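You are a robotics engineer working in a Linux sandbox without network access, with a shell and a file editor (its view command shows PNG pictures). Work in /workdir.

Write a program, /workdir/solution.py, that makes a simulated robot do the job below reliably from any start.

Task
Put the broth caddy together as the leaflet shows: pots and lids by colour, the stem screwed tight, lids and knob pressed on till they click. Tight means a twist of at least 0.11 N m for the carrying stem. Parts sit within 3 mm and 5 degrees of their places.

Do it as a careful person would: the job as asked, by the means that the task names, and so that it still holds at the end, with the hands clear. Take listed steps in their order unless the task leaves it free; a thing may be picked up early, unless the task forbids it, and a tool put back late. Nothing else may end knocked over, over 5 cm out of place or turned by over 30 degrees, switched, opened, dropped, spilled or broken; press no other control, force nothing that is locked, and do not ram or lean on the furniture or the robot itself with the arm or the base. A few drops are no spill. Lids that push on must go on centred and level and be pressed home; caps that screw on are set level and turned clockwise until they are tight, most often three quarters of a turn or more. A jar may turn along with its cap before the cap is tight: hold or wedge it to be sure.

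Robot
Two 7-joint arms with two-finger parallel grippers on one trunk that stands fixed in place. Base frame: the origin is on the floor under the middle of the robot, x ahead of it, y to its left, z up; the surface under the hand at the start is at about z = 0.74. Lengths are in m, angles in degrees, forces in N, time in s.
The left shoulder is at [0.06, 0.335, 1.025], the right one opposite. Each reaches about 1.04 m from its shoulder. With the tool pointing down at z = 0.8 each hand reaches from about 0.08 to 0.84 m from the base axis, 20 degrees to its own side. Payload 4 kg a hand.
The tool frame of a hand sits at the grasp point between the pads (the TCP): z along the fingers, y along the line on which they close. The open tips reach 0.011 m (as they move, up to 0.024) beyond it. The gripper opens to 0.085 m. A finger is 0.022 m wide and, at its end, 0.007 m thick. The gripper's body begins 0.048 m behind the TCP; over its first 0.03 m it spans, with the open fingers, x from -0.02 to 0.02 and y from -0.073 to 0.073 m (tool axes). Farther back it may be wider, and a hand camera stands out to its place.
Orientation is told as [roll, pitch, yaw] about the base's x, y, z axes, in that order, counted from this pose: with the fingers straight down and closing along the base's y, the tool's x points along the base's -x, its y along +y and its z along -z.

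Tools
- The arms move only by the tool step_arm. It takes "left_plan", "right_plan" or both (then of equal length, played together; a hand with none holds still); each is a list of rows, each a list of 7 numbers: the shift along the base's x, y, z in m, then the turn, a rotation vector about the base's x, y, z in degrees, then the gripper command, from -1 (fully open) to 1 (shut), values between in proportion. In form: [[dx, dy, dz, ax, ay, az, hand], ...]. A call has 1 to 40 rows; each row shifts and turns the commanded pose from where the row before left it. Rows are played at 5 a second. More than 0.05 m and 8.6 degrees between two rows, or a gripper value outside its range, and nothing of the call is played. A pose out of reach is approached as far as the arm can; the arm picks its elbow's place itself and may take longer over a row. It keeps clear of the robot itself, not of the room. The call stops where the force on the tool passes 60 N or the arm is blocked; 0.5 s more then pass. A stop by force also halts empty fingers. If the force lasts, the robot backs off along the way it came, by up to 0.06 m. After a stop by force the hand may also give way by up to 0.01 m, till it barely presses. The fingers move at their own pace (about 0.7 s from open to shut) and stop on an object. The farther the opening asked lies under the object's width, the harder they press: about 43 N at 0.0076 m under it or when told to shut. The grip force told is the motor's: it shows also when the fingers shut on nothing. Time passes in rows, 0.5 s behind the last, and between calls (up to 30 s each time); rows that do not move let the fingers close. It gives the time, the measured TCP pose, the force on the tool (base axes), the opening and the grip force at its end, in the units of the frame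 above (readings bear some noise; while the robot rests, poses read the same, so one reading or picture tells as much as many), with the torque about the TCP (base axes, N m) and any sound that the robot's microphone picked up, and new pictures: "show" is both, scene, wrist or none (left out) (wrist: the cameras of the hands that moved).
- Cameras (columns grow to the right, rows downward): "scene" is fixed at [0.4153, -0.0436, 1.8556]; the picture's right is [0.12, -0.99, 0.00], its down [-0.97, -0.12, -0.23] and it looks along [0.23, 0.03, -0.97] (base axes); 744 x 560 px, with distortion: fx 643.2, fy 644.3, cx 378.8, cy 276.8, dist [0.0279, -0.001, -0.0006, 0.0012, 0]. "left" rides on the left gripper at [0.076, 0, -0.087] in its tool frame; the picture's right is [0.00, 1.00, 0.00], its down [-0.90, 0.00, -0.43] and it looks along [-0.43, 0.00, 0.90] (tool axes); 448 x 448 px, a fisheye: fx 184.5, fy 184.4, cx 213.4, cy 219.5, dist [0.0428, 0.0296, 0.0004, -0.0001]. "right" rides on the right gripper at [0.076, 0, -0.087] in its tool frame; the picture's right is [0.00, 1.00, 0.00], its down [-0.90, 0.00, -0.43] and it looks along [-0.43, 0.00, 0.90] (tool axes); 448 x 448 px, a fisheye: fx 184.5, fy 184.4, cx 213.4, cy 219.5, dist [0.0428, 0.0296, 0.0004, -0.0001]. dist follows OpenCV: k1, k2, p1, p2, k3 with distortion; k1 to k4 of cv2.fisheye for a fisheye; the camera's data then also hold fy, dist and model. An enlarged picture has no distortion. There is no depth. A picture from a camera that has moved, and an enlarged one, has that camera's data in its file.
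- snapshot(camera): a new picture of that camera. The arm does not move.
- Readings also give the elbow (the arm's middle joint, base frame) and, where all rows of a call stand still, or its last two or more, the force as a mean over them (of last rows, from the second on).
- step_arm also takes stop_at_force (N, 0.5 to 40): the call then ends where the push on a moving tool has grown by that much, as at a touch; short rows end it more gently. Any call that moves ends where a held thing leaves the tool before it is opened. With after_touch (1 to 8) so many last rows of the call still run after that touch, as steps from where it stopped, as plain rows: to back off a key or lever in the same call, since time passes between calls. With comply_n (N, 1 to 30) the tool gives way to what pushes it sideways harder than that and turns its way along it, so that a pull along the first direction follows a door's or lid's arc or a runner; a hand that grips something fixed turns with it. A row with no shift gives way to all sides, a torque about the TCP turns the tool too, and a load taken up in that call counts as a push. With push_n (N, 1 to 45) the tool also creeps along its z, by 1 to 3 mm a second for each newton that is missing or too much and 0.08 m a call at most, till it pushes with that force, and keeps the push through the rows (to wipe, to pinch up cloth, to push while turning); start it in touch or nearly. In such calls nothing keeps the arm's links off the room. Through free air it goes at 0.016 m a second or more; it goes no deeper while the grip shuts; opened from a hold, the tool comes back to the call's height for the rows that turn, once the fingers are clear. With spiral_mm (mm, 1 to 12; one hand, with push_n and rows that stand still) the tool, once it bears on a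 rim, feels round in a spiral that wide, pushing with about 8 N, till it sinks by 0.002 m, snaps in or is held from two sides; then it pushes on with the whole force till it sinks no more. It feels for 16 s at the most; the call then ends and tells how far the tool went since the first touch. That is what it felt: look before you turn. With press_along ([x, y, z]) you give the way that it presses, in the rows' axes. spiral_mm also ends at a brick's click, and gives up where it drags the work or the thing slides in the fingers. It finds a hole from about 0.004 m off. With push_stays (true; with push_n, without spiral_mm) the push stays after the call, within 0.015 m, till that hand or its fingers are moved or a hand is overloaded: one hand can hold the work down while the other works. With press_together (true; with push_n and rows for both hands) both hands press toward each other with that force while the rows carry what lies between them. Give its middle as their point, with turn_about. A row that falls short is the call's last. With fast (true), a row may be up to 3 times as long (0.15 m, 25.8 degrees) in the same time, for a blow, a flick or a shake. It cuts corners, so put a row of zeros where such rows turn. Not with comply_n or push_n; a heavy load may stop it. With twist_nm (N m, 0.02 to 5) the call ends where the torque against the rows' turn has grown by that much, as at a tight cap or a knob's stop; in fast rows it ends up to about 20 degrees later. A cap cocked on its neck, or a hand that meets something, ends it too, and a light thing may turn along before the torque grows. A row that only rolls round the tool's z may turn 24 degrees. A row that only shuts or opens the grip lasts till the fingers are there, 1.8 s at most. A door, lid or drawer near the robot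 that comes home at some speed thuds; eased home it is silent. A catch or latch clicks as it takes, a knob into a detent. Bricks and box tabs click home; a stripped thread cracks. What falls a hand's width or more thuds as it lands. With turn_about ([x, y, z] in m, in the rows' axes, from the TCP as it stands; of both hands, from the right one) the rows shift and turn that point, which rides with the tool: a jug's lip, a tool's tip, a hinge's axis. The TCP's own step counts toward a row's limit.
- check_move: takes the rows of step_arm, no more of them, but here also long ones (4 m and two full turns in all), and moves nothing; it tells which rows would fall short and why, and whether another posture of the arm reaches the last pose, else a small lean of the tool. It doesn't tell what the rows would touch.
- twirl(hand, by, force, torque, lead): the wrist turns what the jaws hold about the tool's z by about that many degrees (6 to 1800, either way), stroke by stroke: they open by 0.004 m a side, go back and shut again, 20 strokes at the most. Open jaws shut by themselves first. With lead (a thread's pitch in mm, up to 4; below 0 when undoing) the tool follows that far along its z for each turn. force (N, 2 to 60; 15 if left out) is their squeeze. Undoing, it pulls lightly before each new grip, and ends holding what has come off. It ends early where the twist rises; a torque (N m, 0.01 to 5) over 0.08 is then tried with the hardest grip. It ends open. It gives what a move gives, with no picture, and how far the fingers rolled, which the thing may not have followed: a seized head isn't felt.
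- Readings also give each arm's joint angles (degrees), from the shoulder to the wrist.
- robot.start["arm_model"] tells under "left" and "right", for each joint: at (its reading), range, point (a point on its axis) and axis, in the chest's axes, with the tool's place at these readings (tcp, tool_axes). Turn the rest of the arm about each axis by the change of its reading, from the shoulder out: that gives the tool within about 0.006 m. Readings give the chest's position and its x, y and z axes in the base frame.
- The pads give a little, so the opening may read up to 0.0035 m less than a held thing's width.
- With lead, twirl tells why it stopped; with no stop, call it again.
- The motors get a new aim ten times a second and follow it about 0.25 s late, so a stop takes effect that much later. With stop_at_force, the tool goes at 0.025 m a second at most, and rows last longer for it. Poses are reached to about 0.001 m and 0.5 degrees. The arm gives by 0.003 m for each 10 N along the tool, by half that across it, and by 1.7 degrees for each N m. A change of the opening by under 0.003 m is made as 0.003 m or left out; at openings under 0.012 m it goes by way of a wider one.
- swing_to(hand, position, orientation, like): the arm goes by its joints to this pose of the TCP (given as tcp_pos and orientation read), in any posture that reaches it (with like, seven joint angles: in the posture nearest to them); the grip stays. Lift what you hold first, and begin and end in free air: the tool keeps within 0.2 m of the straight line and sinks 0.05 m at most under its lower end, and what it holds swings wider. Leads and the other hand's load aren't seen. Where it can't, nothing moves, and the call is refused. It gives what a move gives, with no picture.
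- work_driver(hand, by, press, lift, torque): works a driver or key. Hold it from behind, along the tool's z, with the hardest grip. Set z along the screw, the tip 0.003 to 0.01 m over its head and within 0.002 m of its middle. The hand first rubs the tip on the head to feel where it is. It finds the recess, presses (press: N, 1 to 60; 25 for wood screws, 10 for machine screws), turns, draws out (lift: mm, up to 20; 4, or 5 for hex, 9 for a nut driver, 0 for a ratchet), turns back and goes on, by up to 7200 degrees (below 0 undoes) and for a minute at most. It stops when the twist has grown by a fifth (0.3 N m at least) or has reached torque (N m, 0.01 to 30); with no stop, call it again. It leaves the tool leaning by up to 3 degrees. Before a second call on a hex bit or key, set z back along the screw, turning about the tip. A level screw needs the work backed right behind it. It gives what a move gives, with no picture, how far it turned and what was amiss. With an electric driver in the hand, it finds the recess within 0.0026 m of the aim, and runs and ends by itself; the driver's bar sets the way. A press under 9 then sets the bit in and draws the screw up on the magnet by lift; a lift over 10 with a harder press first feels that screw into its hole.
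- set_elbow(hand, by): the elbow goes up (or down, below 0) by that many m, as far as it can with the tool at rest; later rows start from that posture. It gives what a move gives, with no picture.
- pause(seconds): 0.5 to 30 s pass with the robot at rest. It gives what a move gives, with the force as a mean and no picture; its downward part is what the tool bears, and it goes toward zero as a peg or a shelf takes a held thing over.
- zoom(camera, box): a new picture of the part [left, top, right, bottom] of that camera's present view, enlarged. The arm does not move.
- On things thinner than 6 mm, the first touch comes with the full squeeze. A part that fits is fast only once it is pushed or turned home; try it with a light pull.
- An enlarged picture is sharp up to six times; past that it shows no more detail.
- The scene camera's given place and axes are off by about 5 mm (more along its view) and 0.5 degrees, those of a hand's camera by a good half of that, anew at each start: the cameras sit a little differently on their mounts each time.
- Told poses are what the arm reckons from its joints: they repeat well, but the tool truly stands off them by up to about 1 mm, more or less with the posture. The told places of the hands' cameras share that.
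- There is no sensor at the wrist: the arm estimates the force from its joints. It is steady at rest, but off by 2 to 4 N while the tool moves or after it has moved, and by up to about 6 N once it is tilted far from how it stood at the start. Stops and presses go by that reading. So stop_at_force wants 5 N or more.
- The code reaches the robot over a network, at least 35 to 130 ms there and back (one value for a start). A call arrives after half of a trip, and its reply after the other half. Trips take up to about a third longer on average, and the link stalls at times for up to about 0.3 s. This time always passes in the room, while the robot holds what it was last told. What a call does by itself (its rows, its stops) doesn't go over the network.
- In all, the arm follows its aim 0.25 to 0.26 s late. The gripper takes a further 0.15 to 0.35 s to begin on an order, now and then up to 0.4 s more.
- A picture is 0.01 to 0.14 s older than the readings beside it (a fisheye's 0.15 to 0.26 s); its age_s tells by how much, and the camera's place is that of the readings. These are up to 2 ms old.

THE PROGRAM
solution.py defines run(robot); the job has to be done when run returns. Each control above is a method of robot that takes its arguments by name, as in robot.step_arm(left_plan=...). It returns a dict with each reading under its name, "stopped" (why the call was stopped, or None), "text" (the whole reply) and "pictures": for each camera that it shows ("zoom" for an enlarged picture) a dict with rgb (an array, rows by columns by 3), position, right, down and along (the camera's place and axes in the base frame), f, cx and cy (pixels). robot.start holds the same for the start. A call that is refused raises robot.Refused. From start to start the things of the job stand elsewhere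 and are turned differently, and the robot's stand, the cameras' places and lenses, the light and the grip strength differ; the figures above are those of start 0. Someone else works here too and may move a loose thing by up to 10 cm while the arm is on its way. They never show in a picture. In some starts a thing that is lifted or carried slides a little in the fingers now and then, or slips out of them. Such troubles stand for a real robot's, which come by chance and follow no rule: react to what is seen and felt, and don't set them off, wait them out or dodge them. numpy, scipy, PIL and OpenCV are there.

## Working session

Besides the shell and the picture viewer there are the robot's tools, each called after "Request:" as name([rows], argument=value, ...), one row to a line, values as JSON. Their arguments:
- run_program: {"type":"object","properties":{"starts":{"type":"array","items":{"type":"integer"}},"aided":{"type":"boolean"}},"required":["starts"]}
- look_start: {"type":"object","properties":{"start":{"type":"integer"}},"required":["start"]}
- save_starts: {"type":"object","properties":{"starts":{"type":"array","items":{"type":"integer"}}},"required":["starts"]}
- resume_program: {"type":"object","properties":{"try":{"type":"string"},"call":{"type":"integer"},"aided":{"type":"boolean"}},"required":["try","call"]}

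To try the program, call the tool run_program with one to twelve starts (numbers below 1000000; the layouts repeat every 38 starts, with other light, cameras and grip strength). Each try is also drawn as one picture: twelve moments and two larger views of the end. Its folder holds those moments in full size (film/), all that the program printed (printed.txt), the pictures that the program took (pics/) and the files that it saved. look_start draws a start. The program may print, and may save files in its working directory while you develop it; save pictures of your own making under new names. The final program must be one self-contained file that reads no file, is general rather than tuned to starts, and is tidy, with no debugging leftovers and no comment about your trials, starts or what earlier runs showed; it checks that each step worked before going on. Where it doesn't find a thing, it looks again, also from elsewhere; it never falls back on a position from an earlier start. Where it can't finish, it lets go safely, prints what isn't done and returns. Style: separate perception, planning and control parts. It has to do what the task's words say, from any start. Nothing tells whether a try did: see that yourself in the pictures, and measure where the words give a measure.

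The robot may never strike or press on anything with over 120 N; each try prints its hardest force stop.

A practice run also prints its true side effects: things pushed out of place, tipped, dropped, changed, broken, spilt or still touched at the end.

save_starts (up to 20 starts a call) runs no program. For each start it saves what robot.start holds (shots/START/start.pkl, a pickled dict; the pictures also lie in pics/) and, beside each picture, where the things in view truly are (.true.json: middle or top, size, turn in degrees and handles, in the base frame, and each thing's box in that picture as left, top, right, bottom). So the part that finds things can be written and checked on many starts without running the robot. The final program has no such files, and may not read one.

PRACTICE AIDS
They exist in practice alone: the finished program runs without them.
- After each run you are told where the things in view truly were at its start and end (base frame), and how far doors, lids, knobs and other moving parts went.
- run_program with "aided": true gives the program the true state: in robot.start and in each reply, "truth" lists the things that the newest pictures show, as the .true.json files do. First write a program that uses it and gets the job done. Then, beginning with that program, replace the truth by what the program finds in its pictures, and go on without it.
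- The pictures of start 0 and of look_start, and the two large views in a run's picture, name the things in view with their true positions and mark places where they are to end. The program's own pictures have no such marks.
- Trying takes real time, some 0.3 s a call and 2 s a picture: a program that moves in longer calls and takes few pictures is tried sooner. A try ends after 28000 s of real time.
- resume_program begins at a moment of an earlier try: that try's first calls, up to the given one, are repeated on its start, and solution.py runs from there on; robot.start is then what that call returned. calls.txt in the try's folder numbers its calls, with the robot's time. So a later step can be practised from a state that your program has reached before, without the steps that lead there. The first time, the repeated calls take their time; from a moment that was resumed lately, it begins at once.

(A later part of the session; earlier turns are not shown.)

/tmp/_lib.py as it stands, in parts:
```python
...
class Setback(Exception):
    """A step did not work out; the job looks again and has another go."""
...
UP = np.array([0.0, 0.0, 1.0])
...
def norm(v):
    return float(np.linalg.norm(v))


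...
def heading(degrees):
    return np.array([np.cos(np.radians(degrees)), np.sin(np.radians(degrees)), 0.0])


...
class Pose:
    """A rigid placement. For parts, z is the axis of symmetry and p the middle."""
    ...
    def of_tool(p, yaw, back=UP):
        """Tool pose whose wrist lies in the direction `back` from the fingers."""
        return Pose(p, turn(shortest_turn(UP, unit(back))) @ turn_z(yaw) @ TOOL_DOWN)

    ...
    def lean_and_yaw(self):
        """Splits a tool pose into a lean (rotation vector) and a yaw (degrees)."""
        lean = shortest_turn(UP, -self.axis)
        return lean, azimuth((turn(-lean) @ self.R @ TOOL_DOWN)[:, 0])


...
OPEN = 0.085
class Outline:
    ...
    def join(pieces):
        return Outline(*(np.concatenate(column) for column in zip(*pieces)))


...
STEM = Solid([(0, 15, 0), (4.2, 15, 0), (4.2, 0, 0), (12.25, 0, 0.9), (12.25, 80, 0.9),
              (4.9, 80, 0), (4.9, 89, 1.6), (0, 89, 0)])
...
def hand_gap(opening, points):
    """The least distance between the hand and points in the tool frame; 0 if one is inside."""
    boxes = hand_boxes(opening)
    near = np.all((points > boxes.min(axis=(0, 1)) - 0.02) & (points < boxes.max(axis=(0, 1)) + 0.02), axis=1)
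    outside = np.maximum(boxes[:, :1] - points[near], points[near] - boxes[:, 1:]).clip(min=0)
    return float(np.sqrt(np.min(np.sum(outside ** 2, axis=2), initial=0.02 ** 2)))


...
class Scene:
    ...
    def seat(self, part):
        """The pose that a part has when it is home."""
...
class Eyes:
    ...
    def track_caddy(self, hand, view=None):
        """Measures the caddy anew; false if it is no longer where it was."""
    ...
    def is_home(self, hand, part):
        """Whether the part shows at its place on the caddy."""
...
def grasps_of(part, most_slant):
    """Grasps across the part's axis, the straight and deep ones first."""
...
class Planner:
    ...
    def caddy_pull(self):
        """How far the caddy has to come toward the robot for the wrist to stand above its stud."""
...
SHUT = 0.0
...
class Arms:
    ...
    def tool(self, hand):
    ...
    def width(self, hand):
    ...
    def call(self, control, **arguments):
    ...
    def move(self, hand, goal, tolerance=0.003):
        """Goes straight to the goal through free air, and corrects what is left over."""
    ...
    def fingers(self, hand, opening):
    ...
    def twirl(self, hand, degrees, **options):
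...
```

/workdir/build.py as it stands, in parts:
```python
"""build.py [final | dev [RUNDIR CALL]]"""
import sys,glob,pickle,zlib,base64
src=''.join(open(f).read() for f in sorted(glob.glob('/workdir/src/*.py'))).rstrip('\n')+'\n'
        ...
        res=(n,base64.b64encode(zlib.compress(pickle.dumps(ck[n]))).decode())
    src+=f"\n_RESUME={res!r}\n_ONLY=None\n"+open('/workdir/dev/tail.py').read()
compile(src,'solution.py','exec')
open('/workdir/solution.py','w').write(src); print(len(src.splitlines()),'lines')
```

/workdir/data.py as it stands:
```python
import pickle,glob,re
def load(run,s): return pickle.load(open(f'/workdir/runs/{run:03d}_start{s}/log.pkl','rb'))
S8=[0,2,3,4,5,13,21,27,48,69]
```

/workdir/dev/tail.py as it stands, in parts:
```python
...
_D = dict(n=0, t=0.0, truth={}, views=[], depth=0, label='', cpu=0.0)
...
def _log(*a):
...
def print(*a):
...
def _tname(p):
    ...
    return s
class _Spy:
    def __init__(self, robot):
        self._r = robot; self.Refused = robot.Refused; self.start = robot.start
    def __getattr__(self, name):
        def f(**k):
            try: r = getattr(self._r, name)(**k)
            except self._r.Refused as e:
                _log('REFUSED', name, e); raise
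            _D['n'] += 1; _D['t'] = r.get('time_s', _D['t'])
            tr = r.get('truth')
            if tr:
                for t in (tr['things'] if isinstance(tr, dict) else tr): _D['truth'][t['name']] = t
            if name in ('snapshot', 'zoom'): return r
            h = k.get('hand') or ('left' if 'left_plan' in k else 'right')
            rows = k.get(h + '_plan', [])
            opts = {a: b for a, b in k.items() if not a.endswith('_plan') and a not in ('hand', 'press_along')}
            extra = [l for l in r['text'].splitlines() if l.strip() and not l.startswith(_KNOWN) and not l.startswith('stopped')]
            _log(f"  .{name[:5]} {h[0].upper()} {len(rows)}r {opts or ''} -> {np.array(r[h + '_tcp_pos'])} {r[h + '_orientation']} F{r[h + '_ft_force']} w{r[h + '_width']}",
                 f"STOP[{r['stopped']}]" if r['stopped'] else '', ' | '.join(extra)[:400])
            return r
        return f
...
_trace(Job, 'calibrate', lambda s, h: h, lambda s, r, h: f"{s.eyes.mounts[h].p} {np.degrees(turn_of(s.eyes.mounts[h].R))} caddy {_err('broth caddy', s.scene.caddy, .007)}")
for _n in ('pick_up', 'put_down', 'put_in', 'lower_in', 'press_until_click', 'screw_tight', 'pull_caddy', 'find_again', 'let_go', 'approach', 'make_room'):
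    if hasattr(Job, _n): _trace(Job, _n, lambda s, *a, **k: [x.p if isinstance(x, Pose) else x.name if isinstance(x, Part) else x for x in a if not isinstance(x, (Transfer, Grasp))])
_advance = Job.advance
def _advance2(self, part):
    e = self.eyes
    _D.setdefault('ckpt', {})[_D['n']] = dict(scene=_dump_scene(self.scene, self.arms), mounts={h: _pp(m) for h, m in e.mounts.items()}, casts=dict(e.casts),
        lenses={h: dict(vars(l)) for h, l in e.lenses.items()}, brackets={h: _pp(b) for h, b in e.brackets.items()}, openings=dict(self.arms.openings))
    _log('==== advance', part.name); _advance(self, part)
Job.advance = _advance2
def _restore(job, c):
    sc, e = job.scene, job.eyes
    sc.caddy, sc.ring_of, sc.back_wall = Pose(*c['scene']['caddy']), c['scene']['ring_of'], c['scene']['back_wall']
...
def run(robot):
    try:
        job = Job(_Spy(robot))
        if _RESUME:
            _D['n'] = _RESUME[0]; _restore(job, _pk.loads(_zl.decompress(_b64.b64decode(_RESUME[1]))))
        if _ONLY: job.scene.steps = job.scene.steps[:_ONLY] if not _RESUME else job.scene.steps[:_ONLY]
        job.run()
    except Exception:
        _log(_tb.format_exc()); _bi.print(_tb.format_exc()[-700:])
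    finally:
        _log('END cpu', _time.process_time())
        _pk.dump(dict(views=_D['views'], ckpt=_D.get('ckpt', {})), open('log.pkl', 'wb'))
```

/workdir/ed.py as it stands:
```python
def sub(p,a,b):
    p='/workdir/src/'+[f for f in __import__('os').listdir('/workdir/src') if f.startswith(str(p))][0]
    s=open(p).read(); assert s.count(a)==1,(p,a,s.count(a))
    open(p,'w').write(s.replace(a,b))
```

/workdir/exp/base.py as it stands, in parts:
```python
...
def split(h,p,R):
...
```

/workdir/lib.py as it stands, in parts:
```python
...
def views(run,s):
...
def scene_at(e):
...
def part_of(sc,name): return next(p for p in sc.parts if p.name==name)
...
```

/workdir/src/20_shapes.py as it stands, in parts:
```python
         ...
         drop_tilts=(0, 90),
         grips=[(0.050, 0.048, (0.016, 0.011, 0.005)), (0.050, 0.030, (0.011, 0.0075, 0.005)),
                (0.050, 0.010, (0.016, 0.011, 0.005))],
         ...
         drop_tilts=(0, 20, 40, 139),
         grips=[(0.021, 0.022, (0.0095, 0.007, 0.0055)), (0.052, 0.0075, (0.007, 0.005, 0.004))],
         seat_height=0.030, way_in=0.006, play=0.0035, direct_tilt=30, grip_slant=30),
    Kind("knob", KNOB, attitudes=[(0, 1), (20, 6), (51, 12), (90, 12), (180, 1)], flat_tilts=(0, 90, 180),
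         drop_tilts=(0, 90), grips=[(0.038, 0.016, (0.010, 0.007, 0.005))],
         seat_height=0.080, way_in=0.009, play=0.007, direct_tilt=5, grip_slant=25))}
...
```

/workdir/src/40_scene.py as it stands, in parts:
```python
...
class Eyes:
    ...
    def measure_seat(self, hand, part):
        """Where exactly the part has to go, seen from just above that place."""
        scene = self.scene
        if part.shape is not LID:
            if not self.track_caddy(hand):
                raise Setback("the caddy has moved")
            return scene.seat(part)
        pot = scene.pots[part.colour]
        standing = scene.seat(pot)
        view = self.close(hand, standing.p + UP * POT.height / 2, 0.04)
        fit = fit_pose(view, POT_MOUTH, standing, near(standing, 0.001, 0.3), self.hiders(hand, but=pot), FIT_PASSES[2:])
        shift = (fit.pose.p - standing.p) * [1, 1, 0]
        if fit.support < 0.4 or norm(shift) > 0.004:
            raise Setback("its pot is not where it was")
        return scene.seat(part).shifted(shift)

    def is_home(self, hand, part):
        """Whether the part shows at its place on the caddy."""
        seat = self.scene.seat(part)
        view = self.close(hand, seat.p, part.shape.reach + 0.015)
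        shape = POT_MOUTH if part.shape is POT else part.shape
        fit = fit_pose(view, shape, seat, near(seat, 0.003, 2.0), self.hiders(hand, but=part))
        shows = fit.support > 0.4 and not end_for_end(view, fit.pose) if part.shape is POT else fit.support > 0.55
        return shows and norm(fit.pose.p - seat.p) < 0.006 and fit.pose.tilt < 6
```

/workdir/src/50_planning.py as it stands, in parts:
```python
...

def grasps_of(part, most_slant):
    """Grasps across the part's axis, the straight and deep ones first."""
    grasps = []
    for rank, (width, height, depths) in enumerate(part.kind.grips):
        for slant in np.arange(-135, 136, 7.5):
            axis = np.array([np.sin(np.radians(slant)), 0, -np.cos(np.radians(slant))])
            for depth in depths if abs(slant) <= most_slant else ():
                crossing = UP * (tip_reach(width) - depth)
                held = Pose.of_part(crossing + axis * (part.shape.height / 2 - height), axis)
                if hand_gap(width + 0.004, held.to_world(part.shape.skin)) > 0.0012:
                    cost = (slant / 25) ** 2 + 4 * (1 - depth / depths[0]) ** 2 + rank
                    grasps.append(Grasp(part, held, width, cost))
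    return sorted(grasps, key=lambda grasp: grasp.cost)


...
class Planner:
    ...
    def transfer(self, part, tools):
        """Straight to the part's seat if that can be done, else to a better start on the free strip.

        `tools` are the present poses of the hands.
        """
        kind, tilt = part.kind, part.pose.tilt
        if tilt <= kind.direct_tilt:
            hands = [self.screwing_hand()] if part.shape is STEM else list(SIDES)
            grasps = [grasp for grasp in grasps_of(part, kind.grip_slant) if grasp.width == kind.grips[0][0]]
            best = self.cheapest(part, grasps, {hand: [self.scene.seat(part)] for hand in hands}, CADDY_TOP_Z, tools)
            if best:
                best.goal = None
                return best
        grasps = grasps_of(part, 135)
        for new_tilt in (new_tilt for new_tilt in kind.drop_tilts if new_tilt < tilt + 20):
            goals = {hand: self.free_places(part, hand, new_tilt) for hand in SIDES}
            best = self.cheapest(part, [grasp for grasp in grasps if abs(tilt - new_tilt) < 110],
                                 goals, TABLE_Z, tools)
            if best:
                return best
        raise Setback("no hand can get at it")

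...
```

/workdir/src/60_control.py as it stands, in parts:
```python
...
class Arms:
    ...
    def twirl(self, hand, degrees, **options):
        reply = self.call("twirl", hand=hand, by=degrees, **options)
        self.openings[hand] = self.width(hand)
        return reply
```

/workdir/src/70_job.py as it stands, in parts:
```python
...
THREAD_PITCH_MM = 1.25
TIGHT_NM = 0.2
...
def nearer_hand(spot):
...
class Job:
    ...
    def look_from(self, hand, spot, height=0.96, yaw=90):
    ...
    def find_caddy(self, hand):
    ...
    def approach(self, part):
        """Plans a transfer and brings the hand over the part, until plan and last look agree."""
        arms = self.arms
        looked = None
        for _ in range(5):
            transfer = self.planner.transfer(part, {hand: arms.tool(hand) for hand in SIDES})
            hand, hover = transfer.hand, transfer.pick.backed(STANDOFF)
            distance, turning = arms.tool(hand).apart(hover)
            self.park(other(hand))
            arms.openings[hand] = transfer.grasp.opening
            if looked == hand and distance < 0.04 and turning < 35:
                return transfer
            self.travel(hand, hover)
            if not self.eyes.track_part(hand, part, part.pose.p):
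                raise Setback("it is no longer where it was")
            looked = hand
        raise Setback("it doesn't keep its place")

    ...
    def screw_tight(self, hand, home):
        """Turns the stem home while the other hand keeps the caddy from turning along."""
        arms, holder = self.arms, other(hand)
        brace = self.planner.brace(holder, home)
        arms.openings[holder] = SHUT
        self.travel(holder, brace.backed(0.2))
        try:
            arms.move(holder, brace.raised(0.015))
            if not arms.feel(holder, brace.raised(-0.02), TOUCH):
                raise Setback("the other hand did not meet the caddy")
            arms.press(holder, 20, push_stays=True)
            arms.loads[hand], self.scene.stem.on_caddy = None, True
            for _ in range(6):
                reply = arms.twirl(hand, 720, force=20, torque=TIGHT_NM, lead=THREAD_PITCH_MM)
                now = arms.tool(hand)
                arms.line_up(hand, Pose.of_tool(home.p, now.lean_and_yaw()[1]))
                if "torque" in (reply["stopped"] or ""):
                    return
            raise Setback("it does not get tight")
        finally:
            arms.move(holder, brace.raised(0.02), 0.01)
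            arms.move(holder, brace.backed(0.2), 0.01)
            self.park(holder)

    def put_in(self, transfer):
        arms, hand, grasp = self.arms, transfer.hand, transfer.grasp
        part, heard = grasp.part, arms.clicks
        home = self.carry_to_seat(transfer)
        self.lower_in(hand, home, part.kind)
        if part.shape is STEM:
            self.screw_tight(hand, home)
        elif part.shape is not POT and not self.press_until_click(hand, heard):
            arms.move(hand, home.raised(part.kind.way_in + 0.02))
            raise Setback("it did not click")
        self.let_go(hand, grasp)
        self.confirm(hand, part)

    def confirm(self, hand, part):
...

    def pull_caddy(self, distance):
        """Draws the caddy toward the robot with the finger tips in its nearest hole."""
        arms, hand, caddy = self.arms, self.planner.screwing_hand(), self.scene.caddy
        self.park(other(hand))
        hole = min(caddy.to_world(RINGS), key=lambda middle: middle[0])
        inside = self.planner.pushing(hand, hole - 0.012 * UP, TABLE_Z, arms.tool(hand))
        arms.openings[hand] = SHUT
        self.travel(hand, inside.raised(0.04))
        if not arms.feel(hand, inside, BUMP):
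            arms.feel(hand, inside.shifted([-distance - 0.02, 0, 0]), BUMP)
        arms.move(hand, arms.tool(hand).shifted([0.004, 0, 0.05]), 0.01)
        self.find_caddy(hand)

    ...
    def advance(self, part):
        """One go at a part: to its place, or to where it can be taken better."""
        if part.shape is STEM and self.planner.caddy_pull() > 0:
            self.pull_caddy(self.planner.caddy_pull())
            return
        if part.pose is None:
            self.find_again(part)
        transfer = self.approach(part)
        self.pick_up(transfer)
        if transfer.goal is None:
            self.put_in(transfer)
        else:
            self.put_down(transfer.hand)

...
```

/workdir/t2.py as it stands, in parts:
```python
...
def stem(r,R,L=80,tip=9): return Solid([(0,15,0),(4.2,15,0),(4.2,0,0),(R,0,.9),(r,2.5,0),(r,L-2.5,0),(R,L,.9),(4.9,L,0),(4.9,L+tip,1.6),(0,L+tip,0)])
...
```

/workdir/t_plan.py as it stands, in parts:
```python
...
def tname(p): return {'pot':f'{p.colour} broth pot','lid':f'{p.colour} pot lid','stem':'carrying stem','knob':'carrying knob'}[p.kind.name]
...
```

```bash
cd /workdir && python - <<'E'
from ed import sub
sub(20,"(0.0095, 0.007, 0.0055)), (0.052, 0.0075, (0.007, 0.005, 0.004))]","(0.0095, 0.007, 0.0055, 0.004)), (0.052, 0.0075, (0.007, 0.005, 0.003))]")
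sub(20,"(0.010, 0.007, 0.005))]","(0.010, 0.007, 0.005, 0.003))]")
sub(20,"(0.050, 0.030, (0.011, 0.0075, 0.005))","(0.050, 0.030, (0.011, 0.0075, 0.005, 0.003))")
sub(50,'''def grasps_of(part, most_slant):''','''def grasps_of(part, most_slant, least_depth=0.0):''')
sub(50,'''                if hand_gap(width + 0.004,''','''                if depth >= least_depth and hand_gap(width + 0.004,''')
sub(50,'''            grasps = [grasp for grasp in grasps_of(part, kind.grip_slant) if grasp.width == kind.grips[0][0]]''',
'''            grasps = [grasp for grasp in grasps_of(part, kind.grip_slant, 0.005) if grasp.width == kind.grips[0][0]]''')
s=open('src/70_job.py').read()
def cut(s,a,b,new):
    i=s.index(a); j=s.index(b,i); return s[:i]+new+s[j:]
s=cut(s,'''            arms.loads[hand], self.scene.stem.on_caddy = None, True''','''        finally:''','''            for _ in range(5):
                if "torque" in arms.twirl(hand, 720, force=20, torque=TIGHT_NM, lead=THREAD_PITCH_MM):
                    arms.loads[hand], self.scene.stem.on_caddy = None, True
                    return
                arms.move(hand, Pose.of_tool(home.p + 0.002 * UP, arms.tool(hand).lean_and_yaw()[1]), 0.001)
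            arms.twirl(hand, -1800, force=20, lead=-THREAD_PITCH_MM)
            arms.fingers(hand, SHUT)
            raise Setback("it does not get tight")
''')
s=s.replace('''        if part.shape is STEM and self.planner.caddy_pull() > 0:
''','''        if part.on_caddy:
            self.confirm(nearer_hand(self.scene.caddy.p), part, (60, 150, 105))
            return
        if part.shape is STEM and self.planner.caddy_pull() > 0:
''')
s=cut(s,'        self.confirm(hand, part)\n','    def pull_caddy','''        part.on_caddy = True
        part.done = self.eyes.is_home(hand, part)

    def confirm(self, part):
        """Looks from three sides whether a part is home; if it isn't, it has to be found again."""
        hand = nearer_hand(self.scene.caddy.p)
        for yaw in (60, 150, 105):
            self.look_from(hand, self.scene.caddy.p, 0.95, yaw)
            if not self.eyes.track_caddy(hand):
                self.find_caddy(hand)
            if self.eyes.is_home(hand, part):
                part.done = True
                return
        part.on_caddy, part.last_place = False, self.scene.seat(part).p
        raise Setback("it does not show in its place")

''')
s=s.replace("self.confirm(nearer_hand(self.scene.caddy.p), part, (60, 150, 105))","self.confirm(part)")
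open('src/70_job.py','w').write(s)
sub(60,'''        reply = self.call("twirl", hand=hand, by=degrees, **options)
        self.openings[hand] = self.width(hand)
        return reply
''','''        """Turns what is between the fingers; gives why that stopped early, or an empty text."""
        reply = self.call("twirl", hand=hand, by=degrees, **options)
        self.openings[hand] = self.width(hand)
        return reply["stopped"] or ""
''')
sub(40,'''            raise Setback("its pot is not where it was")''','''            pot.done = False
            raise Setback("its pot is not where it was")''')
sub(40,'''        return shows and norm(fit.pose.p - seat.p) < 0.006 and fit.pose.tilt < 6''','''        off = fit.pose.p - seat.p
        return shows and norm(off[:2]) < 0.006 and abs(off[2]) < 0.003 and fit.pose.tilt < 5''')
E
python - <<'E'
p='/workdir/dev/tail.py'; s=open(p).read()
s=s.replace('''        def f(**k):
            try: r''','''        def f(**k):
            if _DROP and name == 'step_arm': _maybe_drop(k)
            try: r''')
s=s.replace('''class _Spy:''','''def _maybe_drop(k):
    """Test rig: opens the fingers once for each part somewhere on its way to the caddy."""
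    h = 'left' if 'left_plan' in k else 'right'; rows = k[h + '_plan']; job = _D['job']; load = job.arms.loads[h]
    if not load or _D['label'] != 'put_in' or len(k) > 1 or len(rows) < 9 or load.part.name in _D.setdefault('dropped', set()): return
    rng = _D.setdefault('rng', np.random.default_rng(int(job.scene.caddy.p[0] * 1e6)))
    _D['dropped'].add(load.part.name)
    if rng.random() > _DROP['share']: return
    cut = int(round(rng.uniform(*_DROP['span']) * len(rows)))
    head, tail = rows[:cut], [list(r) for r in (rows[cut:] + [[0.0] * 7] * 9)[:8]]
    if rng.random() < _DROP['tilt']:
        way = heading(rng.uniform(0, 360)) * 8.0; n = int(rng.integers(3, 7))
        head = head + [[0, 0, 0.005, *way, 1.0]] * n
    for i, r in enumerate(tail):
        r[6] = 1 - 2 * min(OPEN, load.width + 0.02) / OPEN if i < 3 else 1.0
        if i > 3 or r[2] < 0: r[:6] = [0.0] * 6
    k[h + '_plan'] = [[float(x) for x in r] for r in head + tail]
    _log('DROP', load.part.name, cut, 'of', len(rows), 'tilted' if len(head) > cut else '')
class _Spy:''')
s=s.replace("        job = Job(_Spy(robot))\n","        job = _D['job'] = Job(_Spy(robot))\n")
s=s.replace('''    _log('==== advance', part.name); _advance(self, part)''','''    _log('==== advance', part.name)
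    if _DROP and part.goes >= _DROP['goes']:
        _log('PRINT GIVEN UP', part.name, _D['truth'].get(_tname(part))); _bi.print('given up', part.name); part.done = True; return
    _advance(self, part)''')
s=s.replace("'approach', 'make_room'):","'approach', 'make_room', 'confirm', 'nudge'):")
open(p,'w').write(s)
p='/workdir/build.py'; s=open(p).read()
s=s.replace('''_ONLY=None\\n"''','''_ONLY=None\\n_DROP={os.environ.get('DROP','None')}\\n"''').replace("import sys,","import os,sys,")
open(p,'w').write(s)
E
DROP='dict(share=1,span=(.35,.85),tilt=.3,goes=8)' python build.py dev; python t_plan.py 0 0
```

```text
1988 lines
0 bs L97/20>90 R45/11>0 R0/2 br36@-149|wp L8/1|bp L0/1|gp L0/1|yp L15/2|rp L15/3|wl R0/1|bl R0/1|gl R0/1|yl R8/2|rl R0/1|bk R45/8>0 R8/1 2s
```

Request:
run_program(starts=[20,22,23,24], aided=true)

```text
start 20: the program ran to its end; ended at 1838 s after 685 calls; force stops 0; side effects: none; picture: runs/013_start20/film.png
truly, at the start (base frame, m): broth caddy middle [0.587, -0.063, 0.759], turned -93.0 degrees; red broth pot middle [0.633, 0.146, 0.777], turned -125.0 degrees; yellow broth pot middle [0.451, 0.252, 0.773], turned -17.0 degrees; green broth pot middle [0.725, 0.278, 0.777], turned 64.0 degrees; blue broth pot middle [0.579, 0.24, 0.777], turned 175.0 degrees; white broth pot middle [0.471, 0.089, 0.777], turned 178.0 degrees; carrying stem middle [0.741, 0.11, 0.76], turned -75.0 degrees; carrying knob middle [0.769, -0.409, 0.76], turned 73.0 degrees; red pot lid middle [0.475, -0.371, 0.76], turned -129.0 degrees; yellow pot lid middle [0.747, -0.19, 0.758], turned -117.0 degrees; green pot lid middle [0.619, -0.277, 0.76], turned -70.0 degrees; blue pot lid middle [0.678, -0.397, 0.76], turned -113.0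 degrees; white pot lid middle [0.495, -0.254, 0.76], turned 71.0 degrees; pot board middle [0.63, 0.212, 0.744], turned -90.0 degrees; lid board middle [0.63, -0.332, 0.744], turned -90.0 degrees
truly, at the end (base frame, m): broth caddy middle [0.585, -0.064, 0.759], turned -95.0 degrees; red broth pot middle [0.527, -0.098, 0.773], turned 7.0 degrees; yellow broth pot middle [0.599, -0.129, 0.773], turned 2.0 degrees; green broth pot middle [0.652, -0.07, 0.773], turned 48.0 degrees; blue broth pot middle [0.611, -0.003, 0.773], turned 156.0 degrees; white broth pot middle [0.534, -0.02, 0.773], turned -177.0 degrees; carrying stem middle [0.585, -0.064, 0.811], turned -11.0 degrees; carrying knob middle [0.585, -0.064, 0.858], turned 31.0 degrees; red pot lid middle [0.527, -0.098, 0.808], turned -172.0 degrees; yellow pot lid middle [0.599, -0.129, 0.808], turned -135.0 degrees; green pot lid middle [0.369, 0.081, 0.755], turned 179.0 degrees; blue pot lid middle [0.66, -0.112, 0.792], turned 159.0 degrees; white pot lid middle [0.534, -0.02, 0.808], turned -26.0 degrees; lid board middle [0.63, -0.332, 0.744], turned -90.0 degrees; broth cube pack middle [0.51, 0.66, 0.749], turned -6.0 degrees; pot board middle [0.63, 0.212, 0.744], turned -90.0 degrees
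truly, parts that move: brown mailer right inner wall turns from 90 (shut) to 0 (open) degrees: 0 at the start, 0 to 0 on the way, 0 at the end
given up blue lid
given up green lid
The caddy is put together.

start 22: the program ran to its end; ended at 2697 s after 981 calls; force stops 0; side effects: none; picture: runs/013_start22/film.png
truly, at the start (base frame, m): broth caddy middle [0.609, -0.052, 0.759], turned -4.0 degrees; red broth pot middle [0.687, 0.128, 0.777], turned 49.0 degrees; yellow broth pot middle [0.561, 0.227, 0.777], turned 34.0 degrees; green broth pot middle [0.793, 0.314, 0.777], turned 32.0 degrees; blue broth pot middle [0.66, 0.364, 0.774], turned -52.0 degrees; white broth pot middle [0.575, 0.119, 0.777], turned 87.0 degrees; carrying stem middle [0.78, 0.125, 0.76], turned 84.0 degrees; carrying knob middle [0.771, -0.362, 0.76], turned 103.0 degrees; red pot lid middle [0.574, -0.413, 0.76], turned -160.0 degrees; yellow pot lid middle [0.774, -0.23, 0.76], turned -4.0 degrees; green pot lid middle [0.66, -0.272, 0.76], turned -90.0 degrees; blue pot lid middle [0.698, -0.481, 0.756], turned 145.0 degrees; white pot lid middle [0.55, -0.268, 0.76], turned -79.0 degrees; pot board middle [0.68, 0.212, 0.744], turned -90.0 degrees; lid board middle [0.68, -0.332, 0.744], turned -90.0 degrees
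truly, at the end (base frame, m): broth caddy middle [0.61, -0.054, 0.759], turned -4.0 degrees; red broth pot middle [0.647, -0.111, 0.773], turned -134.0 degrees; yellow broth pot middle [0.675, -0.037, 0.773], turned 155.0 degrees; green broth pot middle [0.615, 0.013, 0.773], turned -90.0 degrees; white broth pot middle [0.567, -0.106, 0.773], turned 148.0 degrees; carrying stem middle [0.61, -0.054, 0.811], turned 166.0 degrees; carrying knob middle [0.611, -0.083, 0.782], turned 47.0 degrees; red pot lid middle [0.647, -0.111, 0.808], turned 101.0 degrees; yellow pot lid middle [0.675, -0.037, 0.808], turned -41.0 degrees; green pot lid middle [0.615, 0.013, 0.808], turned -78.0 degrees; blue pot lid middle [0.371, -0.08, 0.752], turned 167.0 degrees; white pot lid middle [0.567, -0.106, 0.808], turned -179.0 degrees; lid board middle [0.68, -0.332, 0.744], turned -90.0 degrees; pot board middle [0.68, 0.212, 0.744], turned -90.0 degrees
truly, parts that move: brown mailer right inner wall turns from 90 (shut) to 0 (open) degrees: 0 at the start, 0 to 0 on the way, 0 at the end; brown mailer right wall top turns from 90 (shut) to 0 (open) degrees: 0 at the start, 0 to 0 on the way, 0 at the end; brown mailer right outer wall turns from 90 (shut) to 0 (open) degrees: -0 at the start, -0 to -0 on the way, -0 at the end
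given up blue pot
given up blue pot
given up blue pot
given up blue pot
given up blue pot
given up blue pot
given up blue pot
given up blue lid
given up knob
The caddy is put together.

start 23: the program ran to its end; ended at 2793 s after 1052 calls; force stops 0; side effects: caddy pot white is still touched; picture: runs/013_start23/film.png
truly, at the start (base frame, m): broth caddy middle [0.603, -0.046, 0.759], turned -177.0 degrees; red broth pot middle [0.619, 0.144, 0.777], turned 11.0 degrees; yellow broth pot middle [0.513, 0.319, 0.777], turned -118.0 degrees; green broth pot middle [0.693, 0.246, 0.777], turned 153.0 degrees; blue broth pot middle [0.593, 0.362, 0.774], turned 158.0 degrees; white broth pot middle [0.494, 0.113, 0.777], turned 51.0 degrees; carrying stem middle [0.681, 0.113, 0.76], turned 133.0 degrees; carrying knob middle [0.732, -0.459, 0.76], turned -72.0 degrees; red pot lid middle [0.533, -0.445, 0.76], turned 171.0 degrees; yellow pot lid middle [0.7, -0.272, 0.76], turned -90.0 degrees; green pot lid middle [0.61, -0.272, 0.76], turned -90.0 degrees; blue pot lid middle [0.648, -0.417, 0.76], turned -21.0 degrees; white pot lid middle [0.534, -0.234, 0.76], turned -64.0 degrees; lid board middle [0.63, -0.332, 0.744], turned -90.0 degrees; pot board middle [0.63, 0.212, 0.744], turned -90.0 degrees
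truly, at the end (base frame, m): broth caddy middle [0.606, -0.051, 0.759], turned -178.0 degrees; red broth pot middle [0.565, 0.002, 0.773], turned -123.0 degrees; yellow broth pot middle [0.544, -0.073, 0.773], turned 25.0 degrees; green broth pot middle [0.608, -0.117, 0.773], turned 149.0 degrees; blue broth pot middle [0.974, 0.281, 0.765], turned -178.0 degrees; white broth pot middle [0.18, 0.211, 0.755], turned 0.0 degrees; carrying stem middle [0.606, -0.051, 0.811], turned -56.0 degrees; carrying knob middle [0.732, -0.459, 0.76], turned -72.0 degrees; red pot lid middle [0.565, 0.002, 0.808], turned -50.0 degrees; yellow pot lid middle [0.544, -0.073, 0.808], turned -103.0 degrees; green pot lid middle [0.608, -0.117, 0.808], turned -89.0 degrees; blue pot lid middle [0.371, 0.08, 0.752], turned 68.0 degrees; white pot lid middle [0.371, -0.08, 0.752], turned -98.0 degrees; lid board middle [0.63, -0.332, 0.744], turned -90.0 degrees; broth cube pack middle [0.51, 0.66, 0.749], turned -6.0 degrees; pot board middle [0.63, 0.212, 0.744], turned -90.0 degrees
truly, parts that move: brown mailer right inner wall turns from 90 (shut) to 0 (open) degrees: 0 at the start, 0 to 0 on the way, 0 at the end; brown mailer right outer wall turns from 90 (shut) to 0 (open) degrees: -0 at the start, -0 to -0 on the way, -0 at the end; brown mailer right back ear turns from 90 (shut) to 0 (open) degrees: 0 at the start, 0 to 0 on the way, 0 at the end
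given up white pot
given up blue pot
given up white pot
given up white pot
given up blue pot
given up blue pot
given up blue pot
given up white pot
given up white pot
given up white pot
given up blue pot
given up blue pot
given up blue pot
given up white pot
given up white lid
Not done: blue pot, blue lid, knob

start 24: the program ran to its end; ended at 1764 s after 613 calls; force stops 0; side effects: none; picture: runs/013_start24/film.png
truly, at the start (base frame, m): broth caddy middle [0.634, -0.114, 0.759], turned -90.0 degrees; red broth pot middle [0.663, 0.06, 0.777], turned 73.0 degrees; yellow broth pot middle [0.533, 0.279, 0.777], turned -40.0 degrees; green broth pot middle [0.726, 0.272, 0.777], turned 152.0 degrees; blue broth pot middle [0.648, 0.177, 0.777], turned 78.0 degrees; white broth pot middle [0.534, 0.052, 0.777], turned -87.0 degrees; carrying stem middle [0.757, 0.045, 0.76], turned 39.0 degrees; carrying knob middle [0.742, -0.509, 0.76], turned -142.0 degrees; red pot lid middle [0.535, -0.362, 0.76], turned -117.0 degrees; yellow pot lid middle [0.773, -0.304, 0.76], turned -161.0 degrees; green pot lid middle [0.66, -0.322, 0.76], turned -90.0 degrees; blue pot lid middle [0.66, -0.442, 0.76], turned -90.0 degrees; white pot lid middle [0.582, -0.265, 0.76], turned 96.0 degrees; lid board middle [0.68, -0.382, 0.744], turned -90.0 degrees; pot board middle [0.67, 0.156, 0.744], turned -87.0 degrees
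truly, at the end (base frame, m): broth caddy middle [0.636, -0.114, 0.759], turned -91.0 degrees; red broth pot middle [0.582, -0.152, 0.773], turned 55.0 degrees; yellow broth pot middle [0.371, 0.088, 0.769], turned 171.0 degrees; green broth pot middle [0.703, -0.115, 0.773], turned 126.0 degrees; blue broth pot middle [0.658, -0.051, 0.773], turned -168.0 degrees; white broth pot middle [0.583, -0.073, 0.773], turned -142.0 degrees; carrying stem middle [0.636, -0.114, 0.811], turned 34.0 degrees; carrying knob middle [0.835, -0.208, 0.752], turned 74.0 degrees; red pot lid middle [0.582, -0.152, 0.808], turned -91.0 degrees; yellow pot lid middle [0.737, -0.392, 0.76], turned 167.0 degrees; green pot lid middle [0.644, -0.241, 0.758], turned 17.0 degrees; blue pot lid middle [0.658, -0.051, 0.808], turned -178.0 degrees; white pot lid middle [0.583, -0.073, 0.808], turned 14.0 degrees; broth cube pack middle [0.56, 0.61, 0.749], turned -6.0 degrees; lid board middle [0.68, -0.382, 0.744], turned -90.0 degrees; pot board middle [0.67, 0.156, 0.744], turned -87.0 degrees
truly, parts that move: brown mailer right inner wall turns from 90 (shut) to 0 (open) degrees: 0 at the start, 0 to 0 on the way, 0 at the end; brown mailer right outer wall turns from 90 (shut) to 0 (open) degrees: -0 at the start, -0 to -0 on the way, -0 at the end
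given up green lid
given up yellow lid
given up knob
The caddy is put together.
```

```bash
cd /workdir && cat > drops.py <<'E'
from lib import *
from t_plan import tname
import re,collections
for d in sorted(glob.glob(f'/workdir/runs/{int(sys.argv[1]):03d}_start*')):
    r=int(d.split('/')[-1][:3]); s=int(d.split('start')[1]); V=views(r,s); L=open(d+'/log.txt').read().splitlines()
    print('==',s, L[-1])
    for l in L:
        if ' DROP ' not in l: continue
        n=int(l.split()[0]); name=re.search(r'DROP ([a-z ]+) \d',l)[1]
        e=next((V[k] for k in sorted(V) if k>n+1 and V[k]['label']!='track_caddy'),None); sc=scene_at(e); t=e['truth'][tname(part_of(sc,name))]
        ms=[(int(x.split()[0]),x.split(': ',1)[1]) for x in L if f'PRINT {name}: ' in x and int(x.split()[0])>n+1]
        c=collections.OrderedDict()
        for k,m in ms: c.setdefault(m,[]).append(k)
        goes=sum(f'==== advance {name}' in x and int(x.split()[0])>n for x in L)
        ok=any(f'is_home True {name}' in x for x in L)
        if ok and not ms and len(sys.argv)>2: continue
        print(f"{'ok  ' if ok else 'FAIL'} {n} {name}{' T' if 'tilted' in l else ''}: {t['centre']} tilt {t['tilt']} r={norm((np.array(t['centre'])-sc.caddy.p)[:2]):.3f} goes {goes}",'; '.join(f'{m[:34]} {k[:2]}x{len(k)}' for m,k in c.items()))
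E
python drops.py 13
```

```text
== 20  685 1838.0 END cpu 695.630210047
ok   73 stem T: [0.573, 0.018, 0.778] tilt 90 r=0.084 goes 2 
ok   135 white pot: [0.468, 0.018, 0.769] tilt 0 r=0.144 goes 1 
ok   167 blue pot: [0.658, 0.051, 0.769] tilt 98 r=0.140 goes 4 
ok   242 green pot: [0.774, -0.001, 0.765] tilt 90 r=0.204 goes 3 
ok   307 yellow pot: [0.584, -0.195, 0.773] tilt 72 r=0.128 goes 2 
ok   355 red pot: [0.558, -0.035, 0.831] tilt 7 r=0.038 goes 1 
ok   404 white lid: [0.518, -0.253, 0.76] tilt 0 r=0.197 goes 1 
FAIL 411 blue lid: [0.661, -0.115, 0.792] tilt 74 r=0.093 goes 7 it is no longer where it was [422, 440]x5; the fingers did not close on it as [584]x1
FAIL 447 green lid T: [0.77, -0.129, 0.755] tilt 140 r=0.198 goes 7 it is no longer where it was [461, 472]x5
ok   478 yellow lid: [0.702, -0.181, 0.756] tilt 14 r=0.166 goes 1 
ok   512 red lid T: [0.527, -0.101, 0.853] tilt 0 r=0.066 goes 0 
ok   657 knob: [0.693, -0.273, 0.76] tilt 0 r=0.234 goes 1 
== 22  981 2697.2 END cpu 1188.507651459
ok   73 stem: [0.56, -0.042, 0.777] tilt 73 r=0.051 goes 4 it slipped out of the fingers [89]x1
ok   154 white pot: [0.664, 0.062, 0.768] tilt 97 r=0.129 goes 4 it is not to be seen [205]x1
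FAIL 274 blue pot: [0.55, -0.224, 0.029] tilt 0 r=0.179 goes 13 it is not to be seen [309, 345]x5; it is no longer where it was [547]x1
ok   352 green pot: [0.721, 0.027, 0.765] tilt 90 r=0.138 goes 3 
ok   411 yellow pot: [0.631, 0.068, 0.775] tilt 18 r=0.126 goes 1 
ok   447 red pot: [0.829, 0.048, 0.768] tilt 82 r=0.243 goes 4 it doesn't keep its place [466]x1
ok   656 white lid: [0.567, -0.105, 0.809] tilt 0 r=0.066 goes 1 
FAIL 690 blue lid: [0.654, -0.324, 0.76] tilt 0 r=0.272 goes 7 its pot is not where it was [709, 727]x6
ok   741 green lid: [0.614, 0.013, 0.809] tilt 0 r=0.068 goes 1 
ok   779 yellow lid T: [0.677, -0.039, 0.853] tilt 1 r=0.068 goes 0 
ok   804 red lid: [0.604, -0.314, 0.76] tilt 0 r=0.259 goes 1 
FAIL 914 knob T: [0.611, -0.083, 0.782] tilt 51 r=0.028 goes 7 it is no longer where it was [924, 960]x2; the fingers did not close on it as [943, 952]x4
== 23 1052 2792.6 END cpu 1212.864277554
ok   71 stem: [0.568, -0.09, 0.779] tilt 90 r=0.057 goes 4 it slipped out of the fingers [92]x1
FAIL 186 white pot T: [0.18, 0.223, 0.755] tilt 90 r=0.500 goes 13 it is not to be seen [235]x1; it is no longer where it was [250, 476]x5
FAIL 256 blue pot: [0.974, 0.281, 0.765] tilt 90 r=0.495 goes 13 it is not to be seen [288, 320]x6
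ok   327 green pot: [0.68, 0.143, 0.777] tilt 0 r=0.204 goes 1 
ok   361 yellow pot: [0.539, -0.065, 0.785] tilt 65 r=0.068 goes 2 
ok   406 red pot: [0.563, -0.008, 0.785] tilt 52 r=0.059 goes 3 it doesn't keep its place [427]x1
FAIL 637 white lid: [0.564, -0.202, 0.76] tilt 0 r=0.158 goes 7 its pot is not where it was [654, 673]x6
FAIL 688 blue lid T: [0.667, -0.068, 0.853] tilt 1 r=0.066 goes 6 its pot is not where it was [693, 711]x7
ok   743 green lid T: [0.541, -0.122, 0.781] tilt 140 r=0.097 goes 4 it is no longer where it was [752]x1
ok   816 yellow lid: [0.606, -0.221, 0.76] tilt 180 r=0.172 goes 3 it slipped out of the fingers [844]x1
ok   880 red lid: [0.566, 0.002, 0.809] tilt 0 r=0.064 goes 1 
== 24  613 1763.5 END cpu 777.326291168
ok   87 stem: [0.664, -0.18, 0.778] tilt 90 r=0.070 goes 2 
ok   143 white pot: [0.59, -0.081, 0.786] tilt 50 r=0.057 goes 2 
ok   193 blue pot T: [0.448, 0.035, 0.765] tilt 90 r=0.241 goes 2 it slipped out of the fingers [195]x1
ok   243 green pot T: [0.686, -0.188, 0.795] tilt 0 r=0.086 goes 1 
ok   274 yellow pot: [0.604, 0.079, 0.777] tilt 0 r=0.201 goes 1 
ok   311 red pot: [0.591, 0.058, 0.773] tilt 90 r=0.183 goes 2 
ok   359 white lid: [0.605, -0.334, 0.76] tilt 0 r=0.217 goes 3 it is no longer where it was [368, 376]x2
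ok   382 blue lid T: [0.676, -0.236, 0.757] tilt 17 r=0.124 goes 1 
FAIL 419 green lid T: [0.647, -0.24, 0.758] tilt 20 r=0.121 goes 7 the fingers did not close on it as [437, 444]x2; it is no longer where it was [536, 543]x4
FAIL 450 yellow lid T: [0.737, -0.392, 0.76] tilt 0 r=0.291 goes 7 it is no longer where it was [461, 469]x4; the fingers met something on their [591]x1
ok   475 red lid T: [0.49, -0.347, 0.752] tilt 0 r=0.270 goes 1 
FAIL 607 knob: [0.835, -0.208, 0.752] tilt 180 r=0.218 goes 7 no hand can get at it [612, 612]x6
```

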